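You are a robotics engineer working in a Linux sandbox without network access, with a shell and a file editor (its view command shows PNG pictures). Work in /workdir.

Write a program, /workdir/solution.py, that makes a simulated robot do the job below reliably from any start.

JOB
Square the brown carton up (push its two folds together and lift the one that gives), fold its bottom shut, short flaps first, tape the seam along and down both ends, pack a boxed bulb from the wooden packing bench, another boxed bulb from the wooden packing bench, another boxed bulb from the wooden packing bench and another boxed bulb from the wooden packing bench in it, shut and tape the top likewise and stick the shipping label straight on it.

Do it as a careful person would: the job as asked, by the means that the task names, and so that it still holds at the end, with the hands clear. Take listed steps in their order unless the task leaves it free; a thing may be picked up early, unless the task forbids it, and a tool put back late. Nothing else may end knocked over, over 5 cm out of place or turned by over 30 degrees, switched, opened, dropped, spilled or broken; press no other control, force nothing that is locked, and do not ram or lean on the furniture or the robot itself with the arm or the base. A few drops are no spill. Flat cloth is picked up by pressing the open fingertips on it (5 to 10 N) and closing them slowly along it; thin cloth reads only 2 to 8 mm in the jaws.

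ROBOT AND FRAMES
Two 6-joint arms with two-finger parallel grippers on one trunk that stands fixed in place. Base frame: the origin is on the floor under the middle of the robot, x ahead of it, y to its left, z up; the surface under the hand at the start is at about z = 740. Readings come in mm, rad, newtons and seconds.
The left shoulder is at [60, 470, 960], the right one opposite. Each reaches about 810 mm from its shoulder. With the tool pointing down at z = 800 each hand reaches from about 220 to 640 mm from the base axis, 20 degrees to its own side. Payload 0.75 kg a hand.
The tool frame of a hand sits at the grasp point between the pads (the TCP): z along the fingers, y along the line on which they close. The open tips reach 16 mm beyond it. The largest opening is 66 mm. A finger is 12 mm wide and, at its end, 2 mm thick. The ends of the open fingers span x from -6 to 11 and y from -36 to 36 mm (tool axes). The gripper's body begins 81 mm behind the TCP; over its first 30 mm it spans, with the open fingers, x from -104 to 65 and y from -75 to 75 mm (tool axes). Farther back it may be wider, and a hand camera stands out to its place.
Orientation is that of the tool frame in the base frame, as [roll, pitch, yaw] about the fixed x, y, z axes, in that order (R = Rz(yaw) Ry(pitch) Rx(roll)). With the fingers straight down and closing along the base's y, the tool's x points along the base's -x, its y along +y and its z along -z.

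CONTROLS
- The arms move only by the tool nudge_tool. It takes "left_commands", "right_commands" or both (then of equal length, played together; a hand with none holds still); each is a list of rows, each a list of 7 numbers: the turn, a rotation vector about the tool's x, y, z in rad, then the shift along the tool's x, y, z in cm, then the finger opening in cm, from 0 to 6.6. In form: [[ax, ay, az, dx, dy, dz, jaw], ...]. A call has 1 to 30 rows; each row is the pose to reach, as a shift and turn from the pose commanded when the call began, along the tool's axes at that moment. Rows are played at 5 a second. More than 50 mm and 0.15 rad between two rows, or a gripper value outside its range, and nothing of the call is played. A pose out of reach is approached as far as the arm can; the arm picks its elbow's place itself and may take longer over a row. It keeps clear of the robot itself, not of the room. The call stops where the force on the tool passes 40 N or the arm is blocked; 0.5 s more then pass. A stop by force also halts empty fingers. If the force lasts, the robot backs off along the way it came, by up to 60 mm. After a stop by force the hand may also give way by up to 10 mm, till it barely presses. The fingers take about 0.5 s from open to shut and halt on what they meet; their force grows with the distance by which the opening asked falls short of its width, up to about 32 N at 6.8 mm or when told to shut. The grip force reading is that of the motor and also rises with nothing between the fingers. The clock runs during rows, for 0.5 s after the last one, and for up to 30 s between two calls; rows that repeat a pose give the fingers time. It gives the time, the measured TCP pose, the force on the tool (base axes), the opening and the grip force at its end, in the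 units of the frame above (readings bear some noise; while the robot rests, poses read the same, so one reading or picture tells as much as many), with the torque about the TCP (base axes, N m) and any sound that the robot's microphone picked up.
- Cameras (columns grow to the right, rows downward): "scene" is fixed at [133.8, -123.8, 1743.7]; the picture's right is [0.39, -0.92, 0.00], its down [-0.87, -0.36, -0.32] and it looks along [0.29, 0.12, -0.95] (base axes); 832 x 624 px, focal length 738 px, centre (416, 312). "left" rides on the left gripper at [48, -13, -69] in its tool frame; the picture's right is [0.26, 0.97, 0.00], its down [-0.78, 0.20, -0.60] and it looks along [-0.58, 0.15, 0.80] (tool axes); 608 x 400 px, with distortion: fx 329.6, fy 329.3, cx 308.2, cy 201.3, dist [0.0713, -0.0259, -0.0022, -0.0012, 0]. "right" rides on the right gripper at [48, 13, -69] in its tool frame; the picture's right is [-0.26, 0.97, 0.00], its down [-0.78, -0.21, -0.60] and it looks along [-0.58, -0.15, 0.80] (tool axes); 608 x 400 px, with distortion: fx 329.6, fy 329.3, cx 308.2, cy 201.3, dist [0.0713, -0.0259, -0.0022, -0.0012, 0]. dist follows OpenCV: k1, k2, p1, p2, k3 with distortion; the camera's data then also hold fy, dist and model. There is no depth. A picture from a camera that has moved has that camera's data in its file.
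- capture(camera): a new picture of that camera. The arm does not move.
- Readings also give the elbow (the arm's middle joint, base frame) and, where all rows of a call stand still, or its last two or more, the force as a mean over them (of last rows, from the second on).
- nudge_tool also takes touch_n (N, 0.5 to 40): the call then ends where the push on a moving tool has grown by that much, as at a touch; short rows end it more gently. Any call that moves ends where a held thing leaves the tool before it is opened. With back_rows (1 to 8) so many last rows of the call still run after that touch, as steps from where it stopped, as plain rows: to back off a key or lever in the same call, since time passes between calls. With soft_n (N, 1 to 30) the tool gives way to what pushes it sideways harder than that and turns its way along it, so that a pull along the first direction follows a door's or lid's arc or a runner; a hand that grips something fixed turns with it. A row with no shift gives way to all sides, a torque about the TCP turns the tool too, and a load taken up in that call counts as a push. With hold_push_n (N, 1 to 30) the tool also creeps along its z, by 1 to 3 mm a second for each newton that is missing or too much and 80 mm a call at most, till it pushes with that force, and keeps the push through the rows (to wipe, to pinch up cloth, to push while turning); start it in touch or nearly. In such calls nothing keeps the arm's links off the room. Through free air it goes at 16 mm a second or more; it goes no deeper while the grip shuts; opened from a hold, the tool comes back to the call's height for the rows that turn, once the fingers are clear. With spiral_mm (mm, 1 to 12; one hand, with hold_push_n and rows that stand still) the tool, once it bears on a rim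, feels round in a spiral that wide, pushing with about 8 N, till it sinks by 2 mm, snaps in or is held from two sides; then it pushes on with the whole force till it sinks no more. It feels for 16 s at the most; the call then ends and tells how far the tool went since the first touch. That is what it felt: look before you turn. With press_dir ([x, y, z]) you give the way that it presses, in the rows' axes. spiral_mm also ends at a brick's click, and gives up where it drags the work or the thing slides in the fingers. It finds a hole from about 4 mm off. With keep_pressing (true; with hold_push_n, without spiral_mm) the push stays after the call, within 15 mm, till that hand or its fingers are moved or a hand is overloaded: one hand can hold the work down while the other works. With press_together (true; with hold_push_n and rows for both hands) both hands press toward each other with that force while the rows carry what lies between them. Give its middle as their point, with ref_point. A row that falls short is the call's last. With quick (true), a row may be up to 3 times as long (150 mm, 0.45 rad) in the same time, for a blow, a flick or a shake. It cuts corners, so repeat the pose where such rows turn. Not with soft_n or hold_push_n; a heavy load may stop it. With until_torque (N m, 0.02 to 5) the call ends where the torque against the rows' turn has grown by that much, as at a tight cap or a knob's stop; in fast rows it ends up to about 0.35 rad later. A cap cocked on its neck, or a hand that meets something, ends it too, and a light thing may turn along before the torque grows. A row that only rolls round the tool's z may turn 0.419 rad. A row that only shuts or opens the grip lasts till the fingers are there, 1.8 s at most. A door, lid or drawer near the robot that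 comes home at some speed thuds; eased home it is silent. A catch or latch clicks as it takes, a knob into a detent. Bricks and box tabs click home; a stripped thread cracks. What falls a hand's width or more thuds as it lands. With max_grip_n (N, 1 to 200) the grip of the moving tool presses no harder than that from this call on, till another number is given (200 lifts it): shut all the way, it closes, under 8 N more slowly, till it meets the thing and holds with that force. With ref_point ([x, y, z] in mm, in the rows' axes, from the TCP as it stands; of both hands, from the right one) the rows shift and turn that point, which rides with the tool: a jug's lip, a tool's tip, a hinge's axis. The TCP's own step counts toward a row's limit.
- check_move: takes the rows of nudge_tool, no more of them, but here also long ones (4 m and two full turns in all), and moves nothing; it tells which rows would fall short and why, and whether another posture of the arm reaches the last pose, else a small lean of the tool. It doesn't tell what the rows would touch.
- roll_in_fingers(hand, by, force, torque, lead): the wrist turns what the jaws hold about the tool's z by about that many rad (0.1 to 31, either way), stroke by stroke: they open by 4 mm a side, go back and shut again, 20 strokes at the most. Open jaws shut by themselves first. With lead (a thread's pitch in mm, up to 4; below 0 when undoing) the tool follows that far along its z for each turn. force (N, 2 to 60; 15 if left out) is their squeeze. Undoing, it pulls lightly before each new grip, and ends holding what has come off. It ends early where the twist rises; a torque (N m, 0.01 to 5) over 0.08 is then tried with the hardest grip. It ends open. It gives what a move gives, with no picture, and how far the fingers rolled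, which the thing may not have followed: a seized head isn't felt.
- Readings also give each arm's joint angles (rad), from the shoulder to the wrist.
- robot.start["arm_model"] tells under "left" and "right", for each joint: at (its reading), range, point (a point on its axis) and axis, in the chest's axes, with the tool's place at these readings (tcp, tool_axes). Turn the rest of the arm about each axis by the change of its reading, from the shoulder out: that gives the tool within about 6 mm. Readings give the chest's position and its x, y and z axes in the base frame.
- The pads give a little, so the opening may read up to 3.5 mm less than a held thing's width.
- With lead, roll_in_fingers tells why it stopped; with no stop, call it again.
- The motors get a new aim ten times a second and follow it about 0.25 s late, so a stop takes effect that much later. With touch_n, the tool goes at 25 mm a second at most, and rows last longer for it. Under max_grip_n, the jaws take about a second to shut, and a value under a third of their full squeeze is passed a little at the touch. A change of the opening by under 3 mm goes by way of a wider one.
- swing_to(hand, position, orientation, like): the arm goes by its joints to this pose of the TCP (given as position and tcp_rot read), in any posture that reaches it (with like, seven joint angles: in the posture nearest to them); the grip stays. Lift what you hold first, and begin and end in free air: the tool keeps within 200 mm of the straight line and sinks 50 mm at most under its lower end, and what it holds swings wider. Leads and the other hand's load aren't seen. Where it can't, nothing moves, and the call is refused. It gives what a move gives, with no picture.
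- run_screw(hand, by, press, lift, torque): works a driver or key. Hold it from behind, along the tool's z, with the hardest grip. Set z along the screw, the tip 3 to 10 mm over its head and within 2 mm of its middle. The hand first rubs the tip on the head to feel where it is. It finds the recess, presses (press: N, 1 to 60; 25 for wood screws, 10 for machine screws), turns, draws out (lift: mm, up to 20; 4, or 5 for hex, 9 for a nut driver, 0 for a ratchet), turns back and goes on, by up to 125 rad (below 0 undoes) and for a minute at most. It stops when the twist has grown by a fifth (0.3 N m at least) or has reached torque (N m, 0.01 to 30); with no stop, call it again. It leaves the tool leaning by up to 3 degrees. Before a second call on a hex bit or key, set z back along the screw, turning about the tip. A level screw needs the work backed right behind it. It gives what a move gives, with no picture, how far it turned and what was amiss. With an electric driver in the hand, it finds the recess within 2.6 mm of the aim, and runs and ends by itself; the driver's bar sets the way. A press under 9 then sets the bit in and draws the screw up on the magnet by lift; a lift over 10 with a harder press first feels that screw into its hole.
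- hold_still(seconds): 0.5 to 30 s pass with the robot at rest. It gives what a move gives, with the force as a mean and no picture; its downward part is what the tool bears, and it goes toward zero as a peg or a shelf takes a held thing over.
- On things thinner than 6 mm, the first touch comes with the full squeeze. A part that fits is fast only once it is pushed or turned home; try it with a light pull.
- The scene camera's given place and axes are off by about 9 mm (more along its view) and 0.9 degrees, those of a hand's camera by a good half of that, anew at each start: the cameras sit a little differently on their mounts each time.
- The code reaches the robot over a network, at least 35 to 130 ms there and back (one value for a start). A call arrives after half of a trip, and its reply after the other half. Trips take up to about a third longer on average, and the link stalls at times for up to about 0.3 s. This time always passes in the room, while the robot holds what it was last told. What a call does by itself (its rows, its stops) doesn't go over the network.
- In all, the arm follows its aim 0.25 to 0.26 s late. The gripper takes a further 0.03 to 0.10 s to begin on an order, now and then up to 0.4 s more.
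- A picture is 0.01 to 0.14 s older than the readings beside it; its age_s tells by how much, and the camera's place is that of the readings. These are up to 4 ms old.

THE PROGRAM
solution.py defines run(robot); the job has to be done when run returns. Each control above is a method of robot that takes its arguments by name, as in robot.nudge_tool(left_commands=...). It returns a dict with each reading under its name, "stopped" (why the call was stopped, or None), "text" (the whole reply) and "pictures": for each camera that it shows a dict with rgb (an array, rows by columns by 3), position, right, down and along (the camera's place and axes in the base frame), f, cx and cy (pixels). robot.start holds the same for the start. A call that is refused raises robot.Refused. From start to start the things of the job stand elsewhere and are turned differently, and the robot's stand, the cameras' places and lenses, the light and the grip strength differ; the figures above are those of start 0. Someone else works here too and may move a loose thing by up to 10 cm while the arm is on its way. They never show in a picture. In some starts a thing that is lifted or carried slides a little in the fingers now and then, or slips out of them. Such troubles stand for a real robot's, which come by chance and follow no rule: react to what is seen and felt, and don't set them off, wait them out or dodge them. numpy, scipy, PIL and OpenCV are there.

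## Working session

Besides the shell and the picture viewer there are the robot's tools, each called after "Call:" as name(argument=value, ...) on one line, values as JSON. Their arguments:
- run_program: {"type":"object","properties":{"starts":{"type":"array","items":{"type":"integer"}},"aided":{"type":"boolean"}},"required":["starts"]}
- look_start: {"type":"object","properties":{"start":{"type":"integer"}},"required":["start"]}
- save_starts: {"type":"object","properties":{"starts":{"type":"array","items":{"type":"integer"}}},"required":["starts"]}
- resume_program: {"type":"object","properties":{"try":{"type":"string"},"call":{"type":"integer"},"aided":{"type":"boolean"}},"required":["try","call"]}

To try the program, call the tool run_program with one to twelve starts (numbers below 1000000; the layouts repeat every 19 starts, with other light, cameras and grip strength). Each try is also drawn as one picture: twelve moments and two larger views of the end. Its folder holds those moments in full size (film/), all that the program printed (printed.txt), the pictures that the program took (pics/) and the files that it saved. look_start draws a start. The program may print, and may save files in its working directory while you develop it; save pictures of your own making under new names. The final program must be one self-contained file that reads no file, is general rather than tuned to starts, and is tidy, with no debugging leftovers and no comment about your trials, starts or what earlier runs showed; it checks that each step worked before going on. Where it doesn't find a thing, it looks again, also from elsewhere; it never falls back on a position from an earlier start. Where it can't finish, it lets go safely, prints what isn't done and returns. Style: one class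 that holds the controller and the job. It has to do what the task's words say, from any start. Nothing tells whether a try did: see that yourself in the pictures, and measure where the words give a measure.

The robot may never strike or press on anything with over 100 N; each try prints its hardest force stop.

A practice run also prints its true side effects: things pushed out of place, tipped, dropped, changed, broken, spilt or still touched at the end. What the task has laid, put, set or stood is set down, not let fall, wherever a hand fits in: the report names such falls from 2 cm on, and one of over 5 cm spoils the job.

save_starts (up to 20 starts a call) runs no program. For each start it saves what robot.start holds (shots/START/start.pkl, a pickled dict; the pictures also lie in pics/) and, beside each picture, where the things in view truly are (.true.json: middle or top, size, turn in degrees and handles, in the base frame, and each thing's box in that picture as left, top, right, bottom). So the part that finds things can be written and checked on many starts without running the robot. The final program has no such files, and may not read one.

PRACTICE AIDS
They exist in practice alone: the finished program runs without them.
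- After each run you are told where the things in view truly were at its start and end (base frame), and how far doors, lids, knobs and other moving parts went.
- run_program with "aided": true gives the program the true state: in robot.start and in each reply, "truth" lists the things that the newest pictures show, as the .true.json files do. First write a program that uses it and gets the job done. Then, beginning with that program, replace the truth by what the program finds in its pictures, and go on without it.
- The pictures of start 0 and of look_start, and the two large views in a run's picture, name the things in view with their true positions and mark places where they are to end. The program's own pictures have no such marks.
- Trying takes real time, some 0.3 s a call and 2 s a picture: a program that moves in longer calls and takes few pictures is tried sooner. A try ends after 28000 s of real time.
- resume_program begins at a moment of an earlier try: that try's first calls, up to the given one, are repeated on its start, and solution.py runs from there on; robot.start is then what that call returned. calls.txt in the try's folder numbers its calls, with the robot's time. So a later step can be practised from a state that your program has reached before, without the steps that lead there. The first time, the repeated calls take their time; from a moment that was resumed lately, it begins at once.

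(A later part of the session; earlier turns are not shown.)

Call:
run_program(starts=[36,37,38,39,40,41,42,43,44,45], aided=true)

```text
start 36: the program ran to its end; ended at 1425 s after 667 calls; force stops 0; side effects: none; picture: runs/095_start36/film.png
truly, at the start (base frame, mm): brown carton middle [402.0, -194.0, 742.0], turned -99.0 degrees; boxed bulb middle [477.0, 20.0, 764.0], turned -82.0 degrees; brown carton inside top [353.0, -186.0, 823.0], turned -99.0 degrees; boxed bulb middle [469.0, 205.0, 764.0], turned -20.0 degrees; boxed bulb middle [339.0, 158.0, 764.0], turned -6.0 degrees; boxed bulb middle [337.0, 81.0, 764.0], turned -7.0 degrees; shipping label middle [607.0, 145.0, 815.0], turned -65.0 degrees; brown carton left bottom flap middle [317.0, -140.0, 748.0], turned to 0.0 degrees (shut 90.0, open 0.0); brown carton front bottom flap middle [307.0, -179.0, 742.0], turned to 0.0 degrees (shut 90.0, open 0.0); brown carton left wall middle [409.0, -155.0, 748.0], turned to 2.0 degrees (shut 90.0, open 0.0); brown carton back bottom flap middle [282.0, -337.0, 751.0], turned to 0.0 degrees (shut 90.0, open 0.0); brown carton back wall middle [377.0, -352.0, 751.0], turned to 178.0 degrees (shut 90.0, open 0.0); brown carton left top flap middle [500.0, -169.0, 748.0], turned to 0.0 degrees (shut 90.0, open 0.0); brown carton front top flap middle [498.0, -209.0, 742.0], turned to 0.0 degrees (shut 90.0, open 0.0); label feeder middle [631.0, 156.0, 777.0], turned -65.0 degrees; brown carton back top flap middle [473.0, -367.0, 751.0], turned to 0.0 degrees (shut 90.0, open 0.0)
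truly, at the end (base frame, mm): brown carton middle [446.0, -152.0, 797.0], turned -44.0 degrees; shipping label middle [415.0, -183.0, 855.0], turned -135.0 degrees; brown carton back top flap middle [361.0, -240.0, 853.0], turned to 90.0 degrees (shut 90.0, open 0.0); brown carton back wall middle [332.0, -269.0, 797.0], turned to 90.1 degrees (shut 90.0, open 0.0); brown carton right top flap middle [448.0, -267.0, 849.0], turned to 90.0 degrees (shut 90.0, open 0.0); brown carton right wall middle [477.0, -295.0, 797.0], turned to 89.9 degrees (shut 90.0, open 0.0); brown carton front top flap middle [418.0, -181.0, 853.0], turned to 90.3 degrees (shut 90.0, open 0.0); brown carton left top flap middle [331.0, -154.0, 849.0], turned to 90.0 degrees (shut 90.0, open 0.0); brown carton left wall middle [302.0, -125.0, 797.0], turned to 89.9 degrees (shut 90.0, open 0.0); red tape gun middle [564.0, -565.0, 769.0], turned 22.0 degrees; label feeder middle [631.0, 156.0, 777.0], turned -65.0 degrees
truly, parts that move: brown carton left bottom flap turns from 90 (shut) to 0 (open) degrees: 0 at the start, 0 to 95.8 on the way, 89.7 at the end; brown carton front bottom flap turns from 90 (shut) to 0 (open) degrees: 0 at the start, 0 to 90.3 on the way, 90 at the end; brown carton left wall turns from 90 (shut) to 0 (open) degrees: 2 at the start, 2 to 132.9 on the way, 89.9 at the end; brown carton back bottom flap turns from 90 (shut) to 0 (open) degrees: 0 at the start, 0 to 90.3 on the way, 90 at the end; brown carton back wall turns from 90 (shut) to 0 (open) degrees: 178 at the start, 47.1 to 178 on the way, 90.1 at the end; brown carton left top flap turns from 90 (shut) to 0 (open) degrees: 0 at the start, 0 to 96.2 on the way, 90 at the end; brown carton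 front top flap turns from 90 (shut) to 0 (open) degrees: 0 at the start, -42 to 90.3 on the way, 90.3 at the end; brown carton back top flap turns from 90 (shut) to 0 (open) degrees: 0 at the start, -41 to 90.3 on the way, 90 at the end

start 37: the program ran to its end; ended at 733 s after 368 calls; force stops 0; side effects: tape gun is still touched; picture: runs/095_start37/film.png
truly, at the start (base frame, mm): brown carton middle [390.0, -140.0, 742.0], turned -90.0 degrees; boxed bulb middle [309.0, 165.0, 764.0], turned -4.0 degrees; brown carton inside top [340.0, -140.0, 823.0], turned -90.0 degrees; boxed bulb middle [303.0, 70.0, 764.0], turned 3.0 degrees; boxed bulb middle [435.0, 164.0, 764.0], turned 5.0 degrees; boxed bulb middle [455.0, 55.0, 764.0], turned 78.0 degrees; shipping label middle [575.0, 115.0, 815.0], turned -90.0 degrees; brown carton left bottom flap middle [298.0, -100.0, 748.0], turned to 0.0 degrees (shut 90.0, open 0.0); brown carton front bottom flap middle [294.0, -140.0, 742.0], turned to 0.0 degrees (shut 90.0, open 0.0); brown carton left wall middle [390.0, -100.0, 748.0], turned to 2.0 degrees (shut 90.0, open 0.0); brown carton back bottom flap middle [294.0, -300.0, 751.0], turned to 0.0 degrees (shut 90.0, open 0.0); brown carton back wall middle [390.0, -300.0, 751.0], turned to 178.0 degrees (shut 90.0, open 0.0); brown carton left top flap middle [482.0, -100.0, 748.0], turned to 0.0 degrees (shut 90.0, open 0.0); brown carton front top flap middle [486.0, -140.0, 742.0], turned to 0.0 degrees (shut 90.0, open 0.0); label feeder middle [601.0, 115.0, 777.0], turned -90.0 degrees; brown carton back top flap middle [486.0, -300.0, 751.0], turned to 0.0 degrees (shut 90.0, open 0.0)
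truly, at the end (base frame, mm): brown carton middle [357.0, -405.0, 876.0], turned -61.0 degrees; boxed bulb middle [279.0, 339.0, 764.0], turned 90.0 degrees; brown carton inside top [428.0, -366.0, 926.0], turned -61.0 degrees; boxed bulb middle [354.0, 339.0, 764.0], turned 90.0 degrees; boxed bulb middle [426.0, 334.0, 764.0], turned 90.0 degrees; boxed bulb middle [496.0, 332.0, 764.0], turned 89.0 degrees; shipping label middle [575.0, 115.0, 815.0], turned -90.0 degrees; brown carton front bottom flap middle [393.0, -386.0, 932.0], turned to 90.1 degrees (shut 90.0, open 0.0); brown carton left bottom flap middle [389.0, -295.0, 928.0], turned to 89.8 degrees (shut 90.0, open 0.0); brown carton right bottom flap middle [468.0, -437.0, 928.0], turned to 89.9 degrees (shut 90.0, open 0.0); brown carton back bottom flap middle [465.0, -346.0, 932.0], turned to 90.1 degrees (shut 90.0, open 0.0); brown carton left wall middle [369.0, -259.0, 876.0], turned to 89.9 degrees (shut 90.0, open 0.0); brown carton front top flap middle [358.0, -405.0, 780.0], turned to 1.1 degrees (shut 90.0, open 0.0); brown carton right wall middle [488.0, -472.0, 876.0], turned to 89.9 degrees (shut 90.0, open 0.0); brown carton back wall middle [500.0, -326.0, 876.0], turned to 90.1 degrees (shut 90.0, open 0.0); brown carton left top flap middle [369.0, -259.0, 784.0], turned to 0.0 degrees (shut 90.0, open 0.0)
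truly, parts that move: brown carton left bottom flap turns from 90 (shut) to 0 (open) degrees: 0 at the start, 0 to 96.8 on the way, 89.8 at the end; brown carton front bottom flap turns from 90 (shut) to 0 (open) degrees: 0 at the start, 0 to 90.3 on the way, 90.1 at the end; brown carton left wall turns from 90 (shut) to 0 (open) degrees: 2 at the start, 2 to 131.5 on the way, 89.9 at the end; brown carton back bottom flap turns from 90 (shut) to 0 (open) degrees: 0 at the start, 0 to 90.3 on the way, 90.1 at the end; brown carton back wall turns from 90 (shut) to 0 (open) degrees: 178 at the start, 48.5 to 178 on the way, 90.1 at the end; brown carton left top flap turns from 90 (shut) to 0 (open) degrees: 0 at the start, 0 to 0 on the way, 0 at the end; brown carton front top flap turns from 90 (shut) to 0 (open) degrees: 0 at the start, 0 to 2.4 on the way, 1.1 at the end; brown carton back top flap turns from 90 (shut) to 0 (open) degrees: 0 at the start, -0.2 to 0.6 on the way, 0 at the end
Trying to tape the bottom: the arm was stopped
Getting clear: it found no way there; nothing moved
Trying to turn the carton over: a pose is out of reach
Trying to turn the carton over: a pose is out of reach
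Trying to turn the carton over: a pose is out of reach
Trying to turn the carton over: a pose is out of reach
Trying to turn the carton over: a pose is out of reach

start 38: the program ran to its end; ended at 1459 s after 688 calls; force stops 1, the hardest at 40 N; side effects: none; picture: runs/095_start38/film.png
truly, at the start (base frame, mm): brown carton middle [390.0, -140.0, 742.0], turned -90.0 degrees; boxed bulb middle [303.0, 70.0, 764.0], turned 3.0 degrees; brown carton inside top [340.0, -140.0, 823.0], turned -90.0 degrees; boxed bulb middle [407.0, 20.0, 764.0], turned 178.0 degrees; boxed bulb middle [435.0, 164.0, 764.0], turned 5.0 degrees; boxed bulb middle [309.0, 165.0, 764.0], turned -4.0 degrees; shipping label middle [575.0, 115.0, 815.0], turned -90.0 degrees; brown carton left wall middle [390.0, -100.0, 748.0], turned to 2.0 degrees (shut 90.0, open 0.0); brown carton back wall middle [390.0, -300.0, 751.0], turned to 178.0 degrees (shut 90.0, open 0.0); brown carton front bottom flap middle [294.0, -140.0, 742.0], turned to 0.0 degrees (shut 90.0, open 0.0); brown carton left bottom flap middle [298.0, -100.0, 748.0], turned to 0.0 degrees (shut 90.0, open 0.0); brown carton back bottom flap middle [294.0, -300.0, 751.0], turned to 0.0 degrees (shut 90.0, open 0.0); brown carton front top flap middle [486.0, -140.0, 742.0], turned to 0.0 degrees (shut 90.0, open 0.0); brown carton left top flap middle [482.0, -100.0, 748.0], turned to 0.0 degrees (shut 90.0, open 0.0); brown carton back top flap middle [486.0, -300.0, 751.0], turned to 0.0 degrees (shut 90.0, open 0.0); carton leaflet middle [642.0, -190.0, 873.0], turned -90.0 degrees
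truly, at the end (base frame, mm): brown carton middle [422.0, -151.0, 797.0], turned -44.0 degrees; shipping label middle [390.0, -182.0, 855.0], turned -134.0 degrees; brown carton back top flap middle [337.0, -240.0, 853.0], turned to 90.0 degrees (shut 90.0, open 0.0); brown carton right top flap middle [424.0, -266.0, 849.0], turned to 90.0 degrees (shut 90.0, open 0.0); brown carton back wall middle [308.0, -269.0, 797.0], turned to 90.1 degrees (shut 90.0, open 0.0); brown carton right wall middle [453.0, -294.0, 797.0], turned to 89.9 degrees (shut 90.0, open 0.0); brown carton front top flap middle [393.0, -180.0, 853.0], turned to 90.3 degrees (shut 90.0, open 0.0); brown carton left top flap middle [306.0, -154.0, 849.0], turned to 90.0 degrees (shut 90.0, open 0.0); red tape gun middle [429.0, -558.0, 769.0], turned 0.0 degrees; brown carton left wall middle [277.0, -126.0, 797.0], turned to 89.9 degrees (shut 90.0, open 0.0); label feeder middle [601.0, 115.0, 777.0], turned -90.0 degrees; carton leaflet middle [642.0, -190.0, 873.0], turned -90.0 degrees
truly, parts that move: brown carton left wall turns from 90 (shut) to 0 (open) degrees: 2 at the start, 2 to 132.9 on the way, 89.9 at the end; brown carton back wall turns from 90 (shut) to 0 (open) degrees: 178 at the start, 47.1 to 178 on the way, 90.1 at the end; brown carton front bottom flap turns from 90 (shut) to 0 (open) degrees: 0 at the start, 0 to 90.3 on the way, 90 at the end; brown carton left bottom flap turns from 90 (shut) to 0 (open) degrees: 0 at the start, 0 to 96.6 on the way, 89.7 at the end; brown carton back bottom flap turns from 90 (shut) to 0 (open) degrees: 0 at the start, 0 to 90.3 on the way, 90 at the end; brown carton front top flap turns from 90 (shut) to 0 (open) degrees: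 0 at the start, -41.9 to 90.3 on the way, 90.3 at the end; brown carton left top flap turns from 90 (shut) to 0 (open) degrees: 0 at the start, 0 to 96.8 on the way, 90 at the end; brown carton back top flap turns from 90 (shut) to 0 (open) degrees: 0 at the start, -39.2 to 90.3 on the way, 90 at the end
Trying to square the carton up: the arm was stopped

start 39: the program ran to its end; ended at 1863 s after 852 calls; force stops 0; side effects: none; picture: runs/095_start39/film.png
truly, at the start (base frame, mm): brown carton middle [443.0, -228.0, 742.0], turned -88.0 degrees; boxed bulb middle [332.0, 89.0, 764.0], turned 18.0 degrees; brown carton inside top [394.0, -230.0, 823.0], turned -88.0 degrees; boxed bulb middle [450.0, 80.0, 764.0], turned -3.0 degrees; boxed bulb middle [504.0, -8.0, 764.0], turned 21.0 degrees; boxed bulb middle [377.0, -29.0, 764.0], turned 5.0 degrees; shipping label middle [641.0, 73.0, 815.0], turned -73.0 degrees; brown carton left bottom flap middle [349.0, -192.0, 748.0], turned to 0.0 degrees (shut 90.0, open 0.0); brown carton front bottom flap middle [347.0, -232.0, 742.0], turned to 0.0 degrees (shut 90.0, open 0.0); brown carton left wall middle [442.0, -188.0, 748.0], turned to 2.0 degrees (shut 90.0, open 0.0); brown carton left top flap middle [534.0, -185.0, 748.0], turned to 0.0 degrees (shut 90.0, open 0.0); brown carton back bottom flap middle [353.0, -392.0, 751.0], turned to 0.0 degrees (shut 90.0, open 0.0); brown carton front top flap middle [540.0, -225.0, 742.0], turned to 0.0 degrees (shut 90.0, open 0.0); brown carton back wall middle [449.0, -388.0, 751.0], turned to 178.0 degrees (shut 90.0, open 0.0); carton leaflet middle [692.0, -240.0, 873.0], turned -90.0 degrees; brown carton back top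 flap middle [545.0, -385.0, 751.0], turned to 0.0 degrees (shut 90.0, open 0.0)
truly, at the end (base frame, mm): brown carton middle [450.0, -153.0, 797.0], turned -45.0 degrees; shipping label middle [420.0, -180.0, 855.0], turned -136.0 degrees; brown carton back top flap middle [363.0, -240.0, 853.0], turned to 90.0 degrees (shut 90.0, open 0.0); brown carton back wall middle [335.0, -269.0, 797.0], turned to 90.1 degrees (shut 90.0, open 0.0); brown carton right top flap middle [450.0, -268.0, 849.0], turned to 90.0 degrees (shut 90.0, open 0.0); brown carton right wall middle [479.0, -297.0, 797.0], turned to 89.9 degrees (shut 90.0, open 0.0); brown carton front top flap middle [421.0, -182.0, 853.0], turned to 90.3 degrees (shut 90.0, open 0.0); brown carton left top flap middle [334.0, -154.0, 849.0], turned to 90.0 degrees (shut 90.0, open 0.0); brown carton left wall middle [305.0, -126.0, 797.0], turned to 89.9 degrees (shut 90.0, open 0.0); label feeder middle [666.0, 81.0, 777.0], turned -73.0 degrees; red tape gun middle [582.0, -635.0, 769.0], turned 29.0 degrees
truly, parts that move: brown carton left bottom flap turns from 90 (shut) to 0 (open) degrees: 0 at the start, 0 to 96 on the way, 89.7 at the end; brown carton front bottom flap turns from 90 (shut) to 0 (open) degrees: 0 at the start, 0 to 90.4 on the way, 90 at the end; brown carton left wall turns from 90 (shut) to 0 (open) degrees: 2 at the start, 2 to 132.4 on the way, 89.9 at the end; brown carton left top flap turns from 90 (shut) to 0 (open) degrees: 0 at the start, 0 to 96.3 on the way, 90 at the end; brown carton back bottom flap turns from 90 (shut) to 0 (open) degrees: 0 at the start, 0 to 90.3 on the way, 90 at the end; brown carton front top flap turns from 90 (shut) to 0 (open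) degrees: 0 at the start, -41.7 to 90.3 on the way, 90.3 at the end; brown carton back wall turns from 90 (shut) to 0 (open) degrees: 178 at the start, 47.5 to 178 on the way, 90.1 at the end; brown carton back top flap turns from 90 (shut) to 0 (open) degrees: 0 at the start, -43.6 to 90.3 on the way, 90 at the end
Trying to tape the bottom: the pictures show that it did not work
Trying to tape the bottom: the pictures show that it did not work
Trying to tape the bottom: a pose is out of reach
Getting clear: the tape gun is out of reach

start 40: the program ran to its end; ended at 1494 s after 678 calls; force stops 0; side effects: none; picture: runs/095_start40/film.png
truly, at the start (base frame, mm): brown carton middle [418.0, -231.0, 742.0], turned -100.0 degrees; boxed bulb middle [461.0, 110.0, 764.0], turned 14.0 degrees; brown carton inside top [369.0, -222.0, 823.0], turned -100.0 degrees; boxed bulb middle [470.0, 24.0, 764.0], turned -4.0 degrees; boxed bulb middle [340.0, 5.0, 764.0], turned 12.0 degrees; boxed bulb middle [347.0, 136.0, 764.0], turned 22.0 degrees; shipping label middle [609.0, 80.0, 815.0], turned -104.0 degrees; label feeder middle [634.0, 73.0, 777.0], turned -104.0 degrees; brown carton left bottom flap middle [334.0, -175.0, 748.0], turned to 0.0 degrees (shut 90.0, open 0.0); brown carton front bottom flap middle [323.0, -214.0, 742.0], turned to 0.0 degrees (shut 90.0, open 0.0); brown carton left wall middle [425.0, -192.0, 748.0], turned to 2.0 degrees (shut 90.0, open 0.0); brown carton back bottom flap middle [294.0, -371.0, 751.0], turned to 0.0 degrees (shut 90.0, open 0.0); brown carton left top flap middle [516.0, -209.0, 748.0], turned to 0.0 degrees (shut 90.0, open 0.0); brown carton back wall middle [389.0, -389.0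, 751.0], turned to 178.0 degrees (shut 90.0, open 0.0); brown carton front top flap middle [513.0, -249.0, 742.0], turned to 0.0 degrees (shut 90.0, open 0.0); brown carton back top flap middle [484.0, -406.0, 751.0], turned to 0.0 degrees (shut 90.0, open 0.0)
truly, at the end (base frame, mm): brown carton middle [445.0, -150.0, 797.0], turned -44.0 degrees; shipping label middle [411.0, -182.0, 855.0], turned -134.0 degrees; brown carton back top flap middle [359.0, -238.0, 853.0], turned to 90.1 degrees (shut 90.0, open 0.0); brown carton back wall middle [330.0, -267.0, 797.0], turned to 90.1 degrees (shut 90.0, open 0.0); brown carton right top flap middle [445.0, -266.0, 849.0], turned to 90.0 degrees (shut 90.0, open 0.0); brown carton right wall middle [474.0, -294.0, 797.0], turned to 89.9 degrees (shut 90.0, open 0.0); brown carton front top flap middle [416.0, -179.0, 853.0], turned to 90.3 degrees (shut 90.0, open 0.0); brown carton left top flap middle [329.0, -152.0, 849.0], turned to 90.0 degrees (shut 90.0, open 0.0); brown carton left wall middle [300.0, -124.0, 797.0], turned to 89.9 degrees (shut 90.0, open 0.0); red tape gun middle [527.0, -583.0, 769.0], turned -9.0 degrees; label feeder middle [634.0, 73.0, 777.0], turned -104.0 degrees
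truly, parts that move: brown carton left bottom flap turns from 90 (shut) to 0 (open) degrees: 0 at the start, 0 to 96 on the way, 89.7 at the end; brown carton front bottom flap turns from 90 (shut) to 0 (open) degrees: 0 at the start, -0.1 to 90.3 on the way, 90 at the end; brown carton left wall turns from 90 (shut) to 0 (open) degrees: 2 at the start, 2 to 133 on the way, 89.9 at the end; brown carton back bottom flap turns from 90 (shut) to 0 (open) degrees: 0 at the start, -0.3 to 90.3 on the way, 90 at the end; brown carton left top flap turns from 90 (shut) to 0 (open) degrees: 0 at the start, 0 to 95.9 on the way, 90 at the end; brown carton back wall turns from 90 (shut) to 0 (open) degrees: 178 at the start, 47 to 178 on the way, 90.1 at the end; brown carton front top flap turns from 90 (shut) to 0 (open) degrees: 0 at the start, -39.4 to 90.3 on the way, 90.3 at the end; brown carton back top flap turns from 90 (shut) to 0 (open) degrees: 0 at the start, -40.1 to 90.3 on the way, 90.1 at the end
Trying to move the bulbs out of the way: it is not where it was

start 41: the program ran to its end; ended at 1773 s after 869 calls; force stops 2, the hardest at 41 N; side effects: none; picture: runs/095_start41/film.png
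truly, at the start (base frame, mm): brown carton middle [435.0, -98.0, 742.0], turned -97.0 degrees; boxed bulb middle [343.0, 114.0, 764.0], turned -3.0 degrees; brown carton inside top [386.0, -91.0, 823.0], turned -97.0 degrees; boxed bulb middle [484.0, 110.0, 764.0], turned -158.0 degrees; boxed bulb middle [476.0, 201.0, 764.0], turned 13.0 degrees; boxed bulb middle [336.0, 201.0, 764.0], turned 1.0 degrees; shipping label middle [662.0, 191.0, 815.0], turned -77.0 degrees; brown carton left bottom flap middle [349.0, -46.0, 748.0], turned to 0.0 degrees (shut 90.0, open 0.0); brown carton front bottom flap middle [340.0, -85.0, 742.0], turned to 0.0 degrees (shut 90.0, open 0.0); brown carton left wall middle [441.0, -58.0, 748.0], turned to 2.0 degrees (shut 90.0, open 0.0); brown carton back bottom flap middle [320.0, -244.0, 751.0], turned to 0.0 degrees (shut 90.0, open 0.0); brown carton left top flap middle [532.0, -69.0, 748.0], turned to 0.0 degrees (shut 90.0, open 0.0); brown carton back wall middle [415.0, -256.0, 751.0], turned to 178.0 degrees (shut 90.0, open 0.0); brown carton front top flap middle [531.0, -110.0, 742.0], turned to 0.0 degrees (shut 90.0, open 0.0); brown carton back top flap middle [511.0, -268.0, 751.0], turned to 0.0 degrees (shut 90.0, open 0.0); carton leaflet middle [692.0, -140.0, 873.0], turned -90.0 degrees
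truly, at the end (base frame, mm): brown carton middle [448.0, -153.0, 797.0], turned -44.0 degrees; shipping label middle [418.0, -183.0, 855.0], turned -134.0 degrees; brown carton back top flap middle [363.0, -241.0, 853.0], turned to 90.0 degrees (shut 90.0, open 0.0); brown carton back wall middle [334.0, -271.0, 797.0], turned to 90.1 degrees (shut 90.0, open 0.0); brown carton right top flap middle [450.0, -268.0, 849.0], turned to 90.0 degrees (shut 90.0, open 0.0); brown carton right wall middle [479.0, -296.0, 797.0], turned to 89.9 degrees (shut 90.0, open 0.0); brown carton front top flap middle [420.0, -182.0, 853.0], turned to 90.3 degrees (shut 90.0, open 0.0); brown carton left top flap middle [333.0, -155.0, 849.0], turned to 90.0 degrees (shut 90.0, open 0.0); brown carton left wall middle [303.0, -127.0, 797.0], turned to 89.9 degrees (shut 90.0, open 0.0); red tape gun middle [569.0, -534.0, 769.0], turned -18.0 degrees; label feeder middle [688.0, 197.0, 777.0], turned -77.0 degrees
truly, parts that move: brown carton left bottom flap turns from 90 (shut) to 0 (open) degrees: 0 at the start, 0 to 95.9 on the way, 89.7 at the end; brown carton front bottom flap turns from 90 (shut) to 0 (open) degrees: 0 at the start, 0 to 90.3 on the way, 90 at the end; brown carton left wall turns from 90 (shut) to 0 (open) degrees: 2 at the start, 2 to 133.1 on the way, 89.9 at the end; brown carton back bottom flap turns from 90 (shut) to 0 (open) degrees: 0 at the start, 0 to 90.3 on the way, 90 at the end; brown carton left top flap turns from 90 (shut) to 0 (open) degrees: 0 at the start, 0 to 96.2 on the way, 90 at the end; brown carton back wall turns from 90 (shut) to 0 (open) degrees: 178 at the start, 46.9 to 178 on the way, 90.1 at the end; brown carton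 front top flap turns from 90 (shut) to 0 (open) degrees: 0 at the start, -41.2 to 90.3 on the way, 90.3 at the end; brown carton back top flap turns from 90 (shut) to 0 (open) degrees: 0 at the start, -42.5 to 90.3 on the way, 90 at the end
Trying to move the bulbs out of the way: the arm was stopped
Trying to move the bulbs out of the way: the arm was stopped
Trying to square the carton up: the arm was stopped
Trying to square the carton up: the arm was stopped
Trying to tape the bottom: the pictures show that it did not work

start 42: the program ran to its end; ended at 1433 s after 690 calls; force stops 0; side effects: none; picture: runs/095_start42/film.png
truly, at the start (base frame, mm): brown carton middle [390.0, -140.0, 742.0], turned -90.0 degrees; boxed bulb middle [464.0, 43.0, 764.0], turned -77.0 degrees; brown carton inside top [340.0, -140.0, 823.0], turned -90.0 degrees; boxed bulb middle [435.0, 164.0, 764.0], turned 5.0 degrees; boxed bulb middle [303.0, 70.0, 764.0], turned 3.0 degrees; boxed bulb middle [309.0, 165.0, 764.0], turned -4.0 degrees; shipping label middle [575.0, 115.0, 815.0], turned -90.0 degrees; brown carton left bottom flap middle [298.0, -100.0, 748.0], turned to 0.0 degrees (shut 90.0, open 0.0); brown carton front bottom flap middle [294.0, -140.0, 742.0], turned to 0.0 degrees (shut 90.0, open 0.0); brown carton left wall middle [390.0, -100.0, 748.0], turned to 2.0 degrees (shut 90.0, open 0.0); brown carton back bottom flap middle [294.0, -300.0, 751.0], turned to 0.0 degrees (shut 90.0, open 0.0); label feeder middle [601.0, 115.0, 777.0], turned -90.0 degrees; brown carton back wall middle [390.0, -300.0, 751.0], turned to 178.0 degrees (shut 90.0, open 0.0); brown carton left top flap middle [482.0, -100.0, 748.0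], turned to 0.0 degrees (shut 90.0, open 0.0); brown carton front top flap middle [486.0, -140.0, 742.0], turned to 0.0 degrees (shut 90.0, open 0.0); brown carton back top flap middle [486.0, -300.0, 751.0], turned to 0.0 degrees (shut 90.0, open 0.0)
truly, at the end (base frame, mm): brown carton middle [421.0, -310.0, 797.0], turned 8.0 degrees; boxed bulb middle [500.0, -339.0, 771.0], turned -174.0 degrees; boxed bulb middle [512.0, -420.0, 771.0], turned -172.0 degrees; boxed bulb middle [411.0, -344.0, 770.0], turned 6.0 degrees; boxed bulb middle [422.0, -426.0, 770.0], turned -172.0 degrees; shipping label middle [575.0, 115.0, 815.0], turned -90.0 degrees; brown carton left top flap middle [351.0, -402.0, 851.0], turned to 87.0 degrees (shut 90.0, open 0.0); brown carton back top flap middle [438.0, -441.0, 880.0], turned to 49.3 degrees (shut 90.0, open 0.0); brown carton front top flap middle [425.0, -339.0, 881.0], turned to 46.4 degrees (shut 90.0, open 0.0); red tape gun middle [254.0, -472.0, 827.0], turned 135.0 degrees; brown carton left wall middle [311.0, -407.0, 797.0], turned to 89.9 degrees (shut 90.0, open 0.0); brown carton back wall middle [443.0, -472.0, 798.0], turned to 90.1 degrees (shut 90.0, open 0.0); brown carton right top flap middle [512.0, -380.0, 851.0], turned to 87.1 degrees (shut 90.0, open 0.0); brown carton back bottom flap middle [437.0, -432.0, 742.0], turned to 89.9 degrees (shut 90.0, open 0.0); brown carton front bottom flap middle [426.0, -350.0, 742.0], turned to 90.1 degrees (shut 90.0, open 0.0); brown carton right wall middle [552.0, -375.0, 797.0], turned to 89.9 degrees (shut 90.0, open 0.0)
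truly, parts that move: brown carton left bottom flap turns from 90 (shut) to 0 (open) degrees: 0 at the start, 0 to 96.6 on the way, 89.7 at the end; brown carton front bottom flap turns from 90 (shut) to 0 (open) degrees: 0 at the start, 0 to 90.3 on the way, 90.1 at the end; brown carton left wall turns from 90 (shut) to 0 (open) degrees: 2 at the start, 2 to 132.1 on the way, 89.9 at the end; brown carton back bottom flap turns from 90 (shut) to 0 (open) degrees: 0 at the start, 0 to 90.3 on the way, 89.9 at the end; brown carton back wall turns from 90 (shut) to 0 (open) degrees: 178 at the start, 47.9 to 178 on the way, 90.1 at the end; brown carton left top flap turns from 90 (shut) to 0 (open) degrees: 0 at the start, 0 to 96.8 on the way, 87 at the end; brown carton front top flap turns from 90 (shut) to 0 (open) degrees: 0 at the start, -41.9 to 90.3 on the way, 46.4 at the end; brown carton back top flap turns from 90 (shut) to 0 (open) degrees: 0 at the start, -40.4 to 90.3 on the way, 49.3 at the end
Trying to move the bulbs out of the way: it is not where it was
Trying to tape the top: the arm was stopped
Getting clear: the arm was stopped
Trying to tape the top: a pose is out of reach
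Trying to tape the top: a pose is out of reach
Trying to tape the top: a pose is out of reach
Trying to tape the top: a pose is out of reach

start 43: the program ran to its end; ended at 1585 s after 774 calls; force stops 0; side effects: tape gun is still touched; picture: runs/095_start43/film.png
truly, at the start (base frame, mm): brown carton middle [429.0, -100.0, 742.0], turned -107.0 degrees; boxed bulb middle [351.0, 260.0, 764.0], turned 4.0 degrees; brown carton inside top [382.0, -85.0, 823.0], turned -107.0 degrees; boxed bulb middle [476.0, 115.0, 764.0], turned -175.0 degrees; boxed bulb middle [342.0, 146.0, 764.0], turned 3.0 degrees; boxed bulb middle [512.0, 251.0, 764.0], turned -21.0 degrees; shipping label middle [643.0, 151.0, 815.0], turned -85.0 degrees; brown carton left bottom flap middle [352.0, -35.0, 748.0], turned to 0.0 degrees (shut 90.0, open 0.0); brown carton front bottom flap middle [337.0, -72.0, 742.0], turned to 0.0 degrees (shut 90.0, open 0.0); brown carton left wall middle [441.0, -61.0, 748.0], turned to 2.0 degrees (shut 90.0, open 0.0); brown carton back bottom flap middle [290.0, -225.0, 751.0], turned to 0.0 degrees (shut 90.0, open 0.0); brown carton back wall middle [383.0, -253.0, 751.0], turned to 178.0 degrees (shut 90.0, open 0.0); brown carton left top flap middle [529.0, -88.0, 748.0], turned to 0.0 degrees (shut 90.0, open 0.0); brown carton front top flap middle [521.0, -128.0, 742.0], turned to 0.0 degrees (shut 90.0, open 0.0); brown carton back top flap middle [475.0, -281.0, 751.0], turned to 0.0 degrees (shut 90.0, open 0.0); carton leaflet middle [692.0, -140.0, 873.0], turned -90.0 degrees
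truly, at the end (base frame, mm): brown carton middle [632.0, -687.0, 797.0], turned -91.0 degrees; shipping label middle [643.0, 151.0, 815.0], turned -85.0 degrees; red tape gun middle [321.0, -434.0, 785.0], turned 173.0 degrees; brown carton left top flap middle [551.0, -605.0, 851.0], turned to 87.3 degrees (shut 90.0, open 0.0); brown carton left wall middle [551.0, -565.0, 797.0], turned to 89.9 degrees (shut 90.0, open 0.0); brown carton back top flap middle [500.0, -686.0, 878.0], turned to 51.8 degrees (shut 90.0, open 0.0); brown carton back wall middle [468.0, -686.0, 798.0], turned to 90.1 degrees (shut 90.0, open 0.0); brown carton front top flap middle [600.0, -687.0, 878.0], turned to 51.8 degrees (shut 90.0, open 0.0)
truly, parts that move: brown carton left bottom flap turns from 90 (shut) to 0 (open) degrees: 0 at the start, 0 to 95.8 on the way, 89.7 at the end; brown carton front bottom flap turns from 90 (shut) to 0 (open) degrees: 0 at the start, 0 to 90.3 on the way, 89.9 at the end; brown carton left wall turns from 90 (shut) to 0 (open) degrees: 2 at the start, 2 to 132.8 on the way, 89.9 at the end; brown carton back bottom flap turns from 90 (shut) to 0 (open) degrees: 0 at the start, 0 to 90.3 on the way, 89.9 at the end; brown carton back wall turns from 90 (shut) to 0 (open) degrees: 178 at the start, 47.2 to 178 on the way, 90.1 at the end; brown carton left top flap turns from 90 (shut) to 0 (open) degrees: 0 at the start, 0 to 96.3 on the way, 87.3 at the end; brown carton front top flap turns from 90 (shut) to 0 (open) degrees: 0 at the start, -43 to 90.3 on the way, 51.8 at the end; brown carton back top flap turns from 90 (shut) to 0 (open) degrees: 0 at the start, -42.7 to 90.3 on the way, 51.8 at the end
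Trying to tape the bottom: a pose is out of reach
Trying to tape the top: it is not to be seen
Trying to tape the top: it is not to be seen
Trying to tape the top: it is not to be seen
Trying to tape the top: it is not to be seen
Trying to tape the top: it is not to be seen

start 44: the program ran to its end; ended at 1399 s after 653 calls; force stops 0; side effects: none; picture: runs/095_start44/film.png
truly, at the start (base frame, mm): brown carton middle [376.0, -199.0, 742.0], turned -84.0 degrees; boxed bulb middle [496.0, 120.0, 764.0], turned -8.0 degrees; brown carton inside top [326.0, -204.0, 823.0], turned -84.0 degrees; boxed bulb middle [355.0, 15.0, 764.0], turned -24.0 degrees; boxed bulb middle [365.0, 161.0, 764.0], turned -30.0 degrees; boxed bulb middle [493.0, 8.0, 764.0], turned 116.0 degrees; shipping label middle [635.0, 73.0, 815.0], turned -95.0 degrees; brown carton left wall middle [371.0, -159.0, 748.0], turned to 2.0 degrees (shut 90.0, open 0.0); brown carton left bottom flap middle [280.0, -169.0, 748.0], turned to 0.0 degrees (shut 90.0, open 0.0); brown carton front bottom flap middle [280.0, -209.0, 742.0], turned to 0.0 degrees (shut 90.0, open 0.0); brown carton left top flap middle [463.0, -149.0, 748.0], turned to 0.0 degrees (shut 90.0, open 0.0); brown carton front top flap middle [472.0, -189.0, 742.0], turned to 0.0 degrees (shut 90.0, open 0.0); brown carton back wall middle [393.0, -358.0, 751.0], turned to 178.0 degrees (shut 90.0, open 0.0); brown carton back bottom flap middle [297.0, -368.0, 751.0], turned to 0.0 degrees (shut 90.0, open 0.0); brown carton back top flap middle [489.0, -348.0, 751.0], turned to 0.0 degrees (shut 90.0, open 0.0); carton leaflet middle [694.0, -246.0, 873.0], turned -91.0 degrees
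truly, at the end (base frame, mm): brown carton middle [450.0, -151.0, 797.0], turned -44.0 degrees; shipping label middle [416.0, -186.0, 855.0], turned -134.0 degrees; brown carton back top flap middle [365.0, -240.0, 853.0], turned to 90.1 degrees (shut 90.0, open 0.0); brown carton back wall middle [337.0, -270.0, 797.0], turned to 90.2 degrees (shut 90.0, open 0.0); brown carton right top flap middle [452.0, -267.0, 849.0], turned to 90.0 degrees (shut 90.0, open 0.0); brown carton right wall middle [482.0, -295.0, 797.0], turned to 89.8 degrees (shut 90.0, open 0.0); brown carton front top flap middle [422.0, -181.0, 853.0], turned to 90.3 degrees (shut 90.0, open 0.0); brown carton left top flap middle [335.0, -154.0, 849.0], turned to 90.0 degrees (shut 90.0, open 0.0); brown carton left wall middle [306.0, -126.0, 797.0], turned to 89.8 degrees (shut 90.0, open 0.0); red tape gun middle [581.0, -592.0, 769.0], turned 20.0 degrees; label feeder middle [661.0, 70.0, 777.0], turned -95.0 degrees
truly, parts that move: brown carton left wall turns from 90 (shut) to 0 (open) degrees: 2 at the start, 2 to 132.3 on the way, 89.8 at the end; brown carton left bottom flap turns from 90 (shut) to 0 (open) degrees: 0 at the start, 0 to 96.4 on the way, 89.7 at the end; brown carton front bottom flap turns from 90 (shut) to 0 (open) degrees: 0 at the start, 0 to 90.3 on the way, 90 at the end; brown carton left top flap turns from 90 (shut) to 0 (open) degrees: 0 at the start, 0 to 96.3 on the way, 90 at the end; brown carton front top flap turns from 90 (shut) to 0 (open) degrees: 0 at the start, -40.4 to 90.3 on the way, 90.3 at the end; brown carton back wall turns from 90 (shut) to 0 (open) degrees: 178 at the start, 47.7 to 178 on the way, 90.2 at the end; brown carton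 back bottom flap turns from 90 (shut) to 0 (open) degrees: 0 at the start, 0 to 90.3 on the way, 90 at the end; brown carton back top flap turns from 90 (shut) to 0 (open) degrees: 0 at the start, -42.4 to 90.3 on the way, 90.1 at the end

start 45: the program ran to its end; ended at 1059 s after 522 calls; force stops 3, the hardest at 44 N; side effects: none; picture: runs/095_start45/film.png
truly, at the start (base frame, mm): brown carton middle [390.0, -126.0, 742.0], turned -103.0 degrees; boxed bulb middle [315.0, 192.0, 764.0], turned -4.0 degrees; brown carton inside top [342.0, -115.0, 823.0], turned -103.0 degrees; boxed bulb middle [428.0, 75.0, 764.0], turned -78.0 degrees; boxed bulb middle [317.0, 74.0, 764.0], turned -12.0 degrees; boxed bulb middle [434.0, 202.0, 764.0], turned 3.0 degrees; shipping label middle [562.0, 113.0, 815.0], turned -93.0 degrees; brown carton left bottom flap middle [309.0, -67.0, 748.0], turned to 0.0 degrees (shut 90.0, open 0.0); brown carton left wall middle [399.0, -87.0, 748.0], turned to 2.0 degrees (shut 90.0, open 0.0); brown carton front bottom flap middle [296.0, -105.0, 742.0], turned to 0.0 degrees (shut 90.0, open 0.0); brown carton left top flap middle [489.0, -107.0, 748.0], turned to 0.0 degrees (shut 90.0, open 0.0); brown carton front top flap middle [484.0, -147.0, 742.0], turned to 0.0 degrees (shut 90.0, open 0.0); brown carton back bottom flap middle [261.0, -261.0, 751.0], turned to 0.0 degrees (shut 90.0, open 0.0); brown carton back wall middle [355.0, -282.0, 751.0], turned to 178.0 degrees (shut 90.0, open 0.0); label feeder middle [588.0, 111.0, 777.0], turned -93.0 degrees; brown carton back top flap middle [449.0, -303.0, 751.0], turned to 0.0 degrees (shut 90.0, open 0.0)
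truly, at the end (base frame, mm): brown carton middle [378.0, -376.0, 876.0], turned -26.0 degrees; boxed bulb middle [273.0, 342.0, 764.0], turned 91.0 degrees; brown carton inside top [414.0, -303.0, 926.0], turned -26.0 degrees; boxed bulb middle [347.0, 343.0, 764.0], turned 91.0 degrees; boxed bulb middle [419.0, 344.0, 764.0], turned -90.0 degrees; boxed bulb middle [492.0, 346.0, 764.0], turned 91.0 degrees; shipping label middle [562.0, 113.0, 815.0], turned -93.0 degrees; brown carton front bottom flap middle [396.0, -340.0, 932.0], turned to 90.2 degrees (shut 90.0, open 0.0); brown carton right bottom flap middle [487.0, -339.0, 928.0], turned to 89.9 degrees (shut 90.0, open 0.0); brown carton left bottom flap middle [342.0, -267.0, 928.0], turned to 89.9 degrees (shut 90.0, open 0.0); brown carton back bottom flap middle [433.0, -266.0, 932.0], turned to 90.2 degrees (shut 90.0, open 0.0); brown carton right wall middle [523.0, -357.0, 876.0], turned to 89.9 degrees (shut 90.0, open 0.0); brown carton back wall middle [451.0, -230.0, 876.0], turned to 90.1 degrees (shut 90.0, open 0.0); brown carton left wall middle [305.0, -248.0, 876.0], turned to 89.9 degrees (shut 90.0, open 0.0); red tape gun middle [506.0, -527.0, 769.0], turned -4.0 degrees; brown carton front top flap middle [379.0, -373.0, 780.0], turned to 4.8 degrees (shut 90.0, open 0.0)
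truly, parts that move: brown carton left bottom flap turns from 90 (shut) to 0 (open) degrees: 0 at the start, 0 to 96.5 on the way, 89.9 at the end; brown carton left wall turns from 90 (shut) to 0 (open) degrees: 2 at the start, 2 to 132.8 on the way, 89.9 at the end; brown carton front bottom flap turns from 90 (shut) to 0 (open) degrees: 0 at the start, 0 to 90.3 on the way, 90.2 at the end; brown carton left top flap turns from 90 (shut) to 0 (open) degrees: 0 at the start, 0 to 0.1 on the way, 0.1 at the end; brown carton front top flap turns from 90 (shut) to 0 (open) degrees: 0 at the start, 0 to 8.2 on the way, 4.8 at the end; brown carton back bottom flap turns from 90 (shut) to 0 (open) degrees: 0 at the start, 0 to 90.3 on the way, 90.2 at the end; brown carton back wall turns from 90 (shut) to 0 (open) degrees: 178 at the start, 47.2 to 178 on the way, 90.1 at the end; brown carton back top flap turns from 90 (shut) to 0 (open) degrees: 0 at the start, -0.7 to 0.7 on the way, 0.1 at the end
Trying to square the carton up: the arm was stopped
Trying to square the carton up: the arm was stopped
Trying to square the carton up: the arm was stopped
Trying to tape the bottom: the pictures show that it did not work
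Trying to tape the bottom: the arm was stopped
Trying to turn the carton over: a pose is out of reach
Trying to turn the carton over: a pose is out of reach
Trying to turn the carton over: a pose is out of reach
ABORT SystemError('too many retreats')
```

```bash
cd /workdir; for k in 37 45; do echo "#### $k"; sed -n '/^== 10 /,/^== 12 /p' runs/095_start$k/log.txt | cut -c1-200 | head -60; done
```

```text
#### 37
== 10 tape the bottom 440.5
   hover likeliest:1902 90 [0 0] far 90 [0 0]
   T: bbf=50 carton[296 -275 876]y-45t90 fbf=50
   T: ftf=1
   locate carton (359 -212 46) z 876 d [2 3] [0 0 48 49 91 85] fit 0.83 1428
   locate carton (269 -51 12) z 876 d [-99 -58] [-1 0 16 14 67 81] fit 0.31 1370
   gun (581 -577 6) (570 -586 5)
   confirm gun_s (582 -577 6) d [1.  0.9] -0.1 fit 0.91 86 tint 1.0 [76 90 91]
   grip right 22.0 8.3
   grip right 22.0 21.4
   gun in hand True 0.91 hang 72.9 at [-217.8   34.   -11.5]
     true [72.7 -1.   0.3] [-223.6   24.4  -15.2] roller err [-6.1 13.7 -4.5]
   hover likeliest:1902 96 [0 0] far 96 [0 0]
   hold [-3 -1 5] z 76.0 F [0 -2 22]
   T: bbf=90 carton[297 -274 876]y-45t90 fbf=90 lbf=90 rbf=90
   roller [ 5.7 71.6] True believed [   4.  -162.3   74.5] hang 72.9 true [-2 -164 68] [73 0]
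   T: carton[296 -274 877]y-45t90
   feel [-1.5 -0.6  1.7] along -223.8 true roller [-14 -133 3] hang,pry [73 -7]
   T: carton[297 -274 876]y-45t90
   roller [ 7.5 71.6] True believed [  4.  -79.9  69.6] hang 74.1 true [-1 -84 68] [73 -1]
   roller [ 5.1 73.7] True believed [  2.9 -59.8  63.6] hang 76.0 true [0 -84 69] [76 -6]
   hold [-2 0 0] z 69.5 F [2 -2 25]
   feel [-3.1 -4.5  0.4] along -223.8 true roller [-6 -44 69] hang,pry [76 -6]
   feel [-1.4 -4.5 -0. ] along -224.3 true roller [-3 31 69] hang,pry [76 -7]
   feel [-0.4  3.4  3.5] along -224.3 true roller [-4 135 37] hang,pry [76 6]
   feel [-0.5  3.5  3.5] along -224.3 true roller [-5 137 34] hang,pry [76 7]
   feel [-0.6  0.1  3.8] along -224.3 true roller [-5 132 35] hang,pry [76 7]
t593.2 roll:1474 r [158 -16 1093] e[6 -11 38] F[-6 1 -5] j23.9
   >> right hand out of reach, approached as far as the arm can: row 7 (row 7: joint 5 at its end (1 is at the shoulder); short by 6.0 mm and 0.017 rad)
RETREAT <run_path>.Mishap: the arm was stopped ['tape:1568', 'run_tape:1532', 'roll:1474', 'move:1926', 'move:625', 'follow:622', 'play:1842', 'play:598']
   T: carton[299 -276 876]y-45t90
t605.4 put_gun_back:1545 r [334 -131 1064] e[-41 429 51] F[-2 -4 -6] j22.5
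   STOP stopped in row 19 (right hand): the arm was blocked (hand on the other arm); the commanded pose is now the measured one
   >> heard: snap
   T: carton[357 -405 876]y-61t90
   locate carton (321 -147 28) z 876 d [-36 62] [0 0 90 90 90 90] fit 0.38 1225
   locate carton (420 -331 30) z 876 d [60 -120] [0 0 26 60 83 84] fit 0.5 1422
   locate carton (436 -358 30) z 876 d [0 2] [0 0 90 90 90 90] fit 0.7 1015
   locate carton (435 -357 30) z 876 d [-2 5] [0 0 25 22 82 82] fit 0.69 1273
   tape shows True
== 11 turn the carton over 623.0
RETREAT <run_path>.Mishap: a pose is out of reach ['bring:1686', 'shift_carton:1218', 'carry:1202', 'swing:635']
   locate carton (436 -359 30) z 876 d [1 -1] [0 0 90 90 90 90] fit 0.69 1278
   locate carton (437 -359 30) z 876 d [1 -1] [0 0 90 90 90 90] fit 0.7 1278
RETREAT <run_path>.Mishap: a pose is out of reach ['bring:1686', 'shift_carton:1218', 'carry:1202', 'swing:635']
   locate carton (437 -359 30) z 876 d [0 0] [0 0 90 90 90 90] fit 0.7 1276
   locate carton (437 -359 30) z 876 d [1 0] [0 0 90 90 90 90] fit 0.7 1276
RETREAT <run_path>.Mishap: a pose is out of reach ['bring:1686', 'shift_carton:1218', 'carry:1202', 'swing:635']
   locate carton (437 -359 30) z 876 d [0 0] [0 0 90 90 90 90] fit 0.71 1263
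   locate carton (437 -359 30) z 876 d [0 0] [0 0 90 90 90 90] fit 0.7 1262
RETREAT <run_path>.Mishap: a pose is out of reach ['bring:1686', 'shift_carton:1218', 'carry:1202', 'swing:635']
   locate carton (437 -359 30) z 876 d [0 0] [0 0 90 90 90 90] fit 0.68 1264
   locate carton (437 -359 30) z 876 d [1 0] [0 0 90 90 90 90] fit 0.68 1262
RETREAT <run_path>.Mishap: a pose is out of reach ['bring:1686', 'shift_carton:1218', 'carry:1202', 'swing:635']
FAILED turn the carton over
#### 45
== 10 tape the bottom 598.1
   hover likeliest:1902 119 [0 0] far 119 [0 0]
   T: bbf=50 carton[311 -271 876]y-44t90 fbf=50
   T: ftf=1
   locate carton (363 -212 46) z 876 d [3 3] [0 0 48 49 90 86] fit 0.84 1458
   locate carton (307 -66 -4) z 876 d [-67 -80] [2 0 -8 25 90 88] fit 0.36 1420
   gun (630 -591 -3) (639 -588 -2)
   confirm gun_s (631 -590 -3) d [1.5 0. ] -0.0 fit 0.92 75 tint 1.0 [92 92 92]
   grip right 22.9 8.1
   grip right 21.8 20.9
   gun in hand True 0.89 hang 71.1 at [-219.7   34.   -12.5]
     true [71.3  0.1  0.3] [-220.7   37.1   -9.5] roller err [ 3.  -3.5 -2.1]
   hover likeliest:1902 73 [0 0] far 73 [0 0]
   hold [-1 0 4] z 74.7 F [1 -3 23]
   T: bbf=90 carton[312 -270 876]y-44t90 fbf=90 lbf=90 rbf=90
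   roller [-1.6 78.3] True believed [   3.9 -160.6   74.3] hang 71.1 true [6 -165 74] [71 0]
   feel [-0.6  2.2  2. ] along -218.7 true roller [3 -139 1] hang,pry [72 -7]
   T: carton[311 -270 876]y-44t90
   roller [ 0.6 70.2] True believed [  5.  -77.6  70.2] hang 70.4 true [6 -85 68] [71 -1]
   roller [-2.6 71.6] True believed [  1.9 -62.1  66.7] hang 70.6 true [5 -82 69] [71 -4]
   hold [-2 1 0] z 69.4 F [0 -1 24]
   feel [-1.5 -4.1  0.5] along -218.7 true roller [5 -49 69] hang,pry [71 -7]
   feel [-1.9 -5.5 -0.6] along -219.4 true roller [4 26 69] hang,pry [71 -6]
   T: carton[312 -270 876]y-44t90
   feel [-0.  -0.6  4.6] along -219.2 true roller [9 130 37] hang,pry [73 7]
   feel [ 0.6 -1.7  6.3] along -219.2 true roller [9 130 36] hang,pry [73 8]
   >> heard: snap
   grip right 22.0 8.7
   locate carton (362 -211 46) z 876 d [0 0] [0 0 90 90 90 90] fit 0.75 1375
   locate carton (362 -211 46) z 876 d [0 1] [0 0 80 80 84 84] fit 0.72 1547
   tape shows False
RETREAT <run_path>.Mishap: the pictures show that it did not work []
   gun (633 -603 -6) (640 -603 -6)
   confirm gun_s (634 -602 -6) d [1.1 1. ] -0.3 fit 0.82 73 tint 1.0 [82 75 75]
   grip right 23.5 8.1
   grip right 21.8 21.0
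   gun in hand True 0.85 hang 54.8 at [-218.9   34.   -12.4]
     true [55.6 -0.4 -0.6] [-217.1   37.3   -9.3] roller err [ 6.1 -1.7 -2.7]
   hover likeliest:1902 65 [0 0] far 65 [0 0]
   hold [-1 0 4] z 74.9 F [0 -1 22]
   roller [ 0.  79.3] True believed [   6.4 -159.9   74.3] hang 54.8 true [11 -164 75] [55 0]
   feel [2.8 7.7 3.1] along -216.9 true roller [-3 -142 1] hang,pry [53 -9]
   feel [4.1 7.6 1.1] along -216.9 true roller [-6 -147 -2] hang,pry [52 -10]
   roller [-29.8  69.9] True believed [  7.9 -75.5  70.9] hang 53.9 true [-22 -84 70] [47 -1]
   roller [-29.1  71. ] True believed [  3.3 -60.1  67.1] hang 50.0 true [-21 -81 69] [45 -4]
   hold [-1 1 0] z 69.3 F [2 -3 25]
   >> heard: snap
   feel [-2.4 -6.1 -3.2] along -216.9 true roller [-32 -59 71] hang,pry [39 -8]
   feel [-0.1 -4.1 -1.1] along -214.0 true roller [-33 -58 70] hang,pry [38 -8]
   feel [-6.7  1.7 -9. ] along -213.4 true roller [-83 34 74] hang,pry [27 -6]
   T: carton[311 -270 876]y-44t90
   feel [-6.   6.1 -8.2] along -205.6 true roller [-97 41 72] hang,pry [23 -5]
   feel [ 7.7  0.3 10.8] along -200.0 true roller [-9 120 28] hang,pry [45 7]
   feel [ 8.9 -1.1 13.2] along -200.0 true roller [-11 120 27] hang,pry [44 8]
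t977.1 run_tape:1538 r [451 -462 1110] e[21 107 114] F[-2 1 0] j26.8
   STOP stopped in row 9 (right hand): the arm was blocked (hand on something outside); the commanded pose is now the measured one
RETREAT <run_path>.Mishap: the arm was stopped ['tape:1568', 'run_tape:1538', 'move:1926', 'move:625', 'follow:622', 'play:1842', 'play:598']
   T: carton[366 -348 876]y-35t90 ftf=5
   grip right 18.7 9.1
   T: carton[378 -376 876]y-26t90
```

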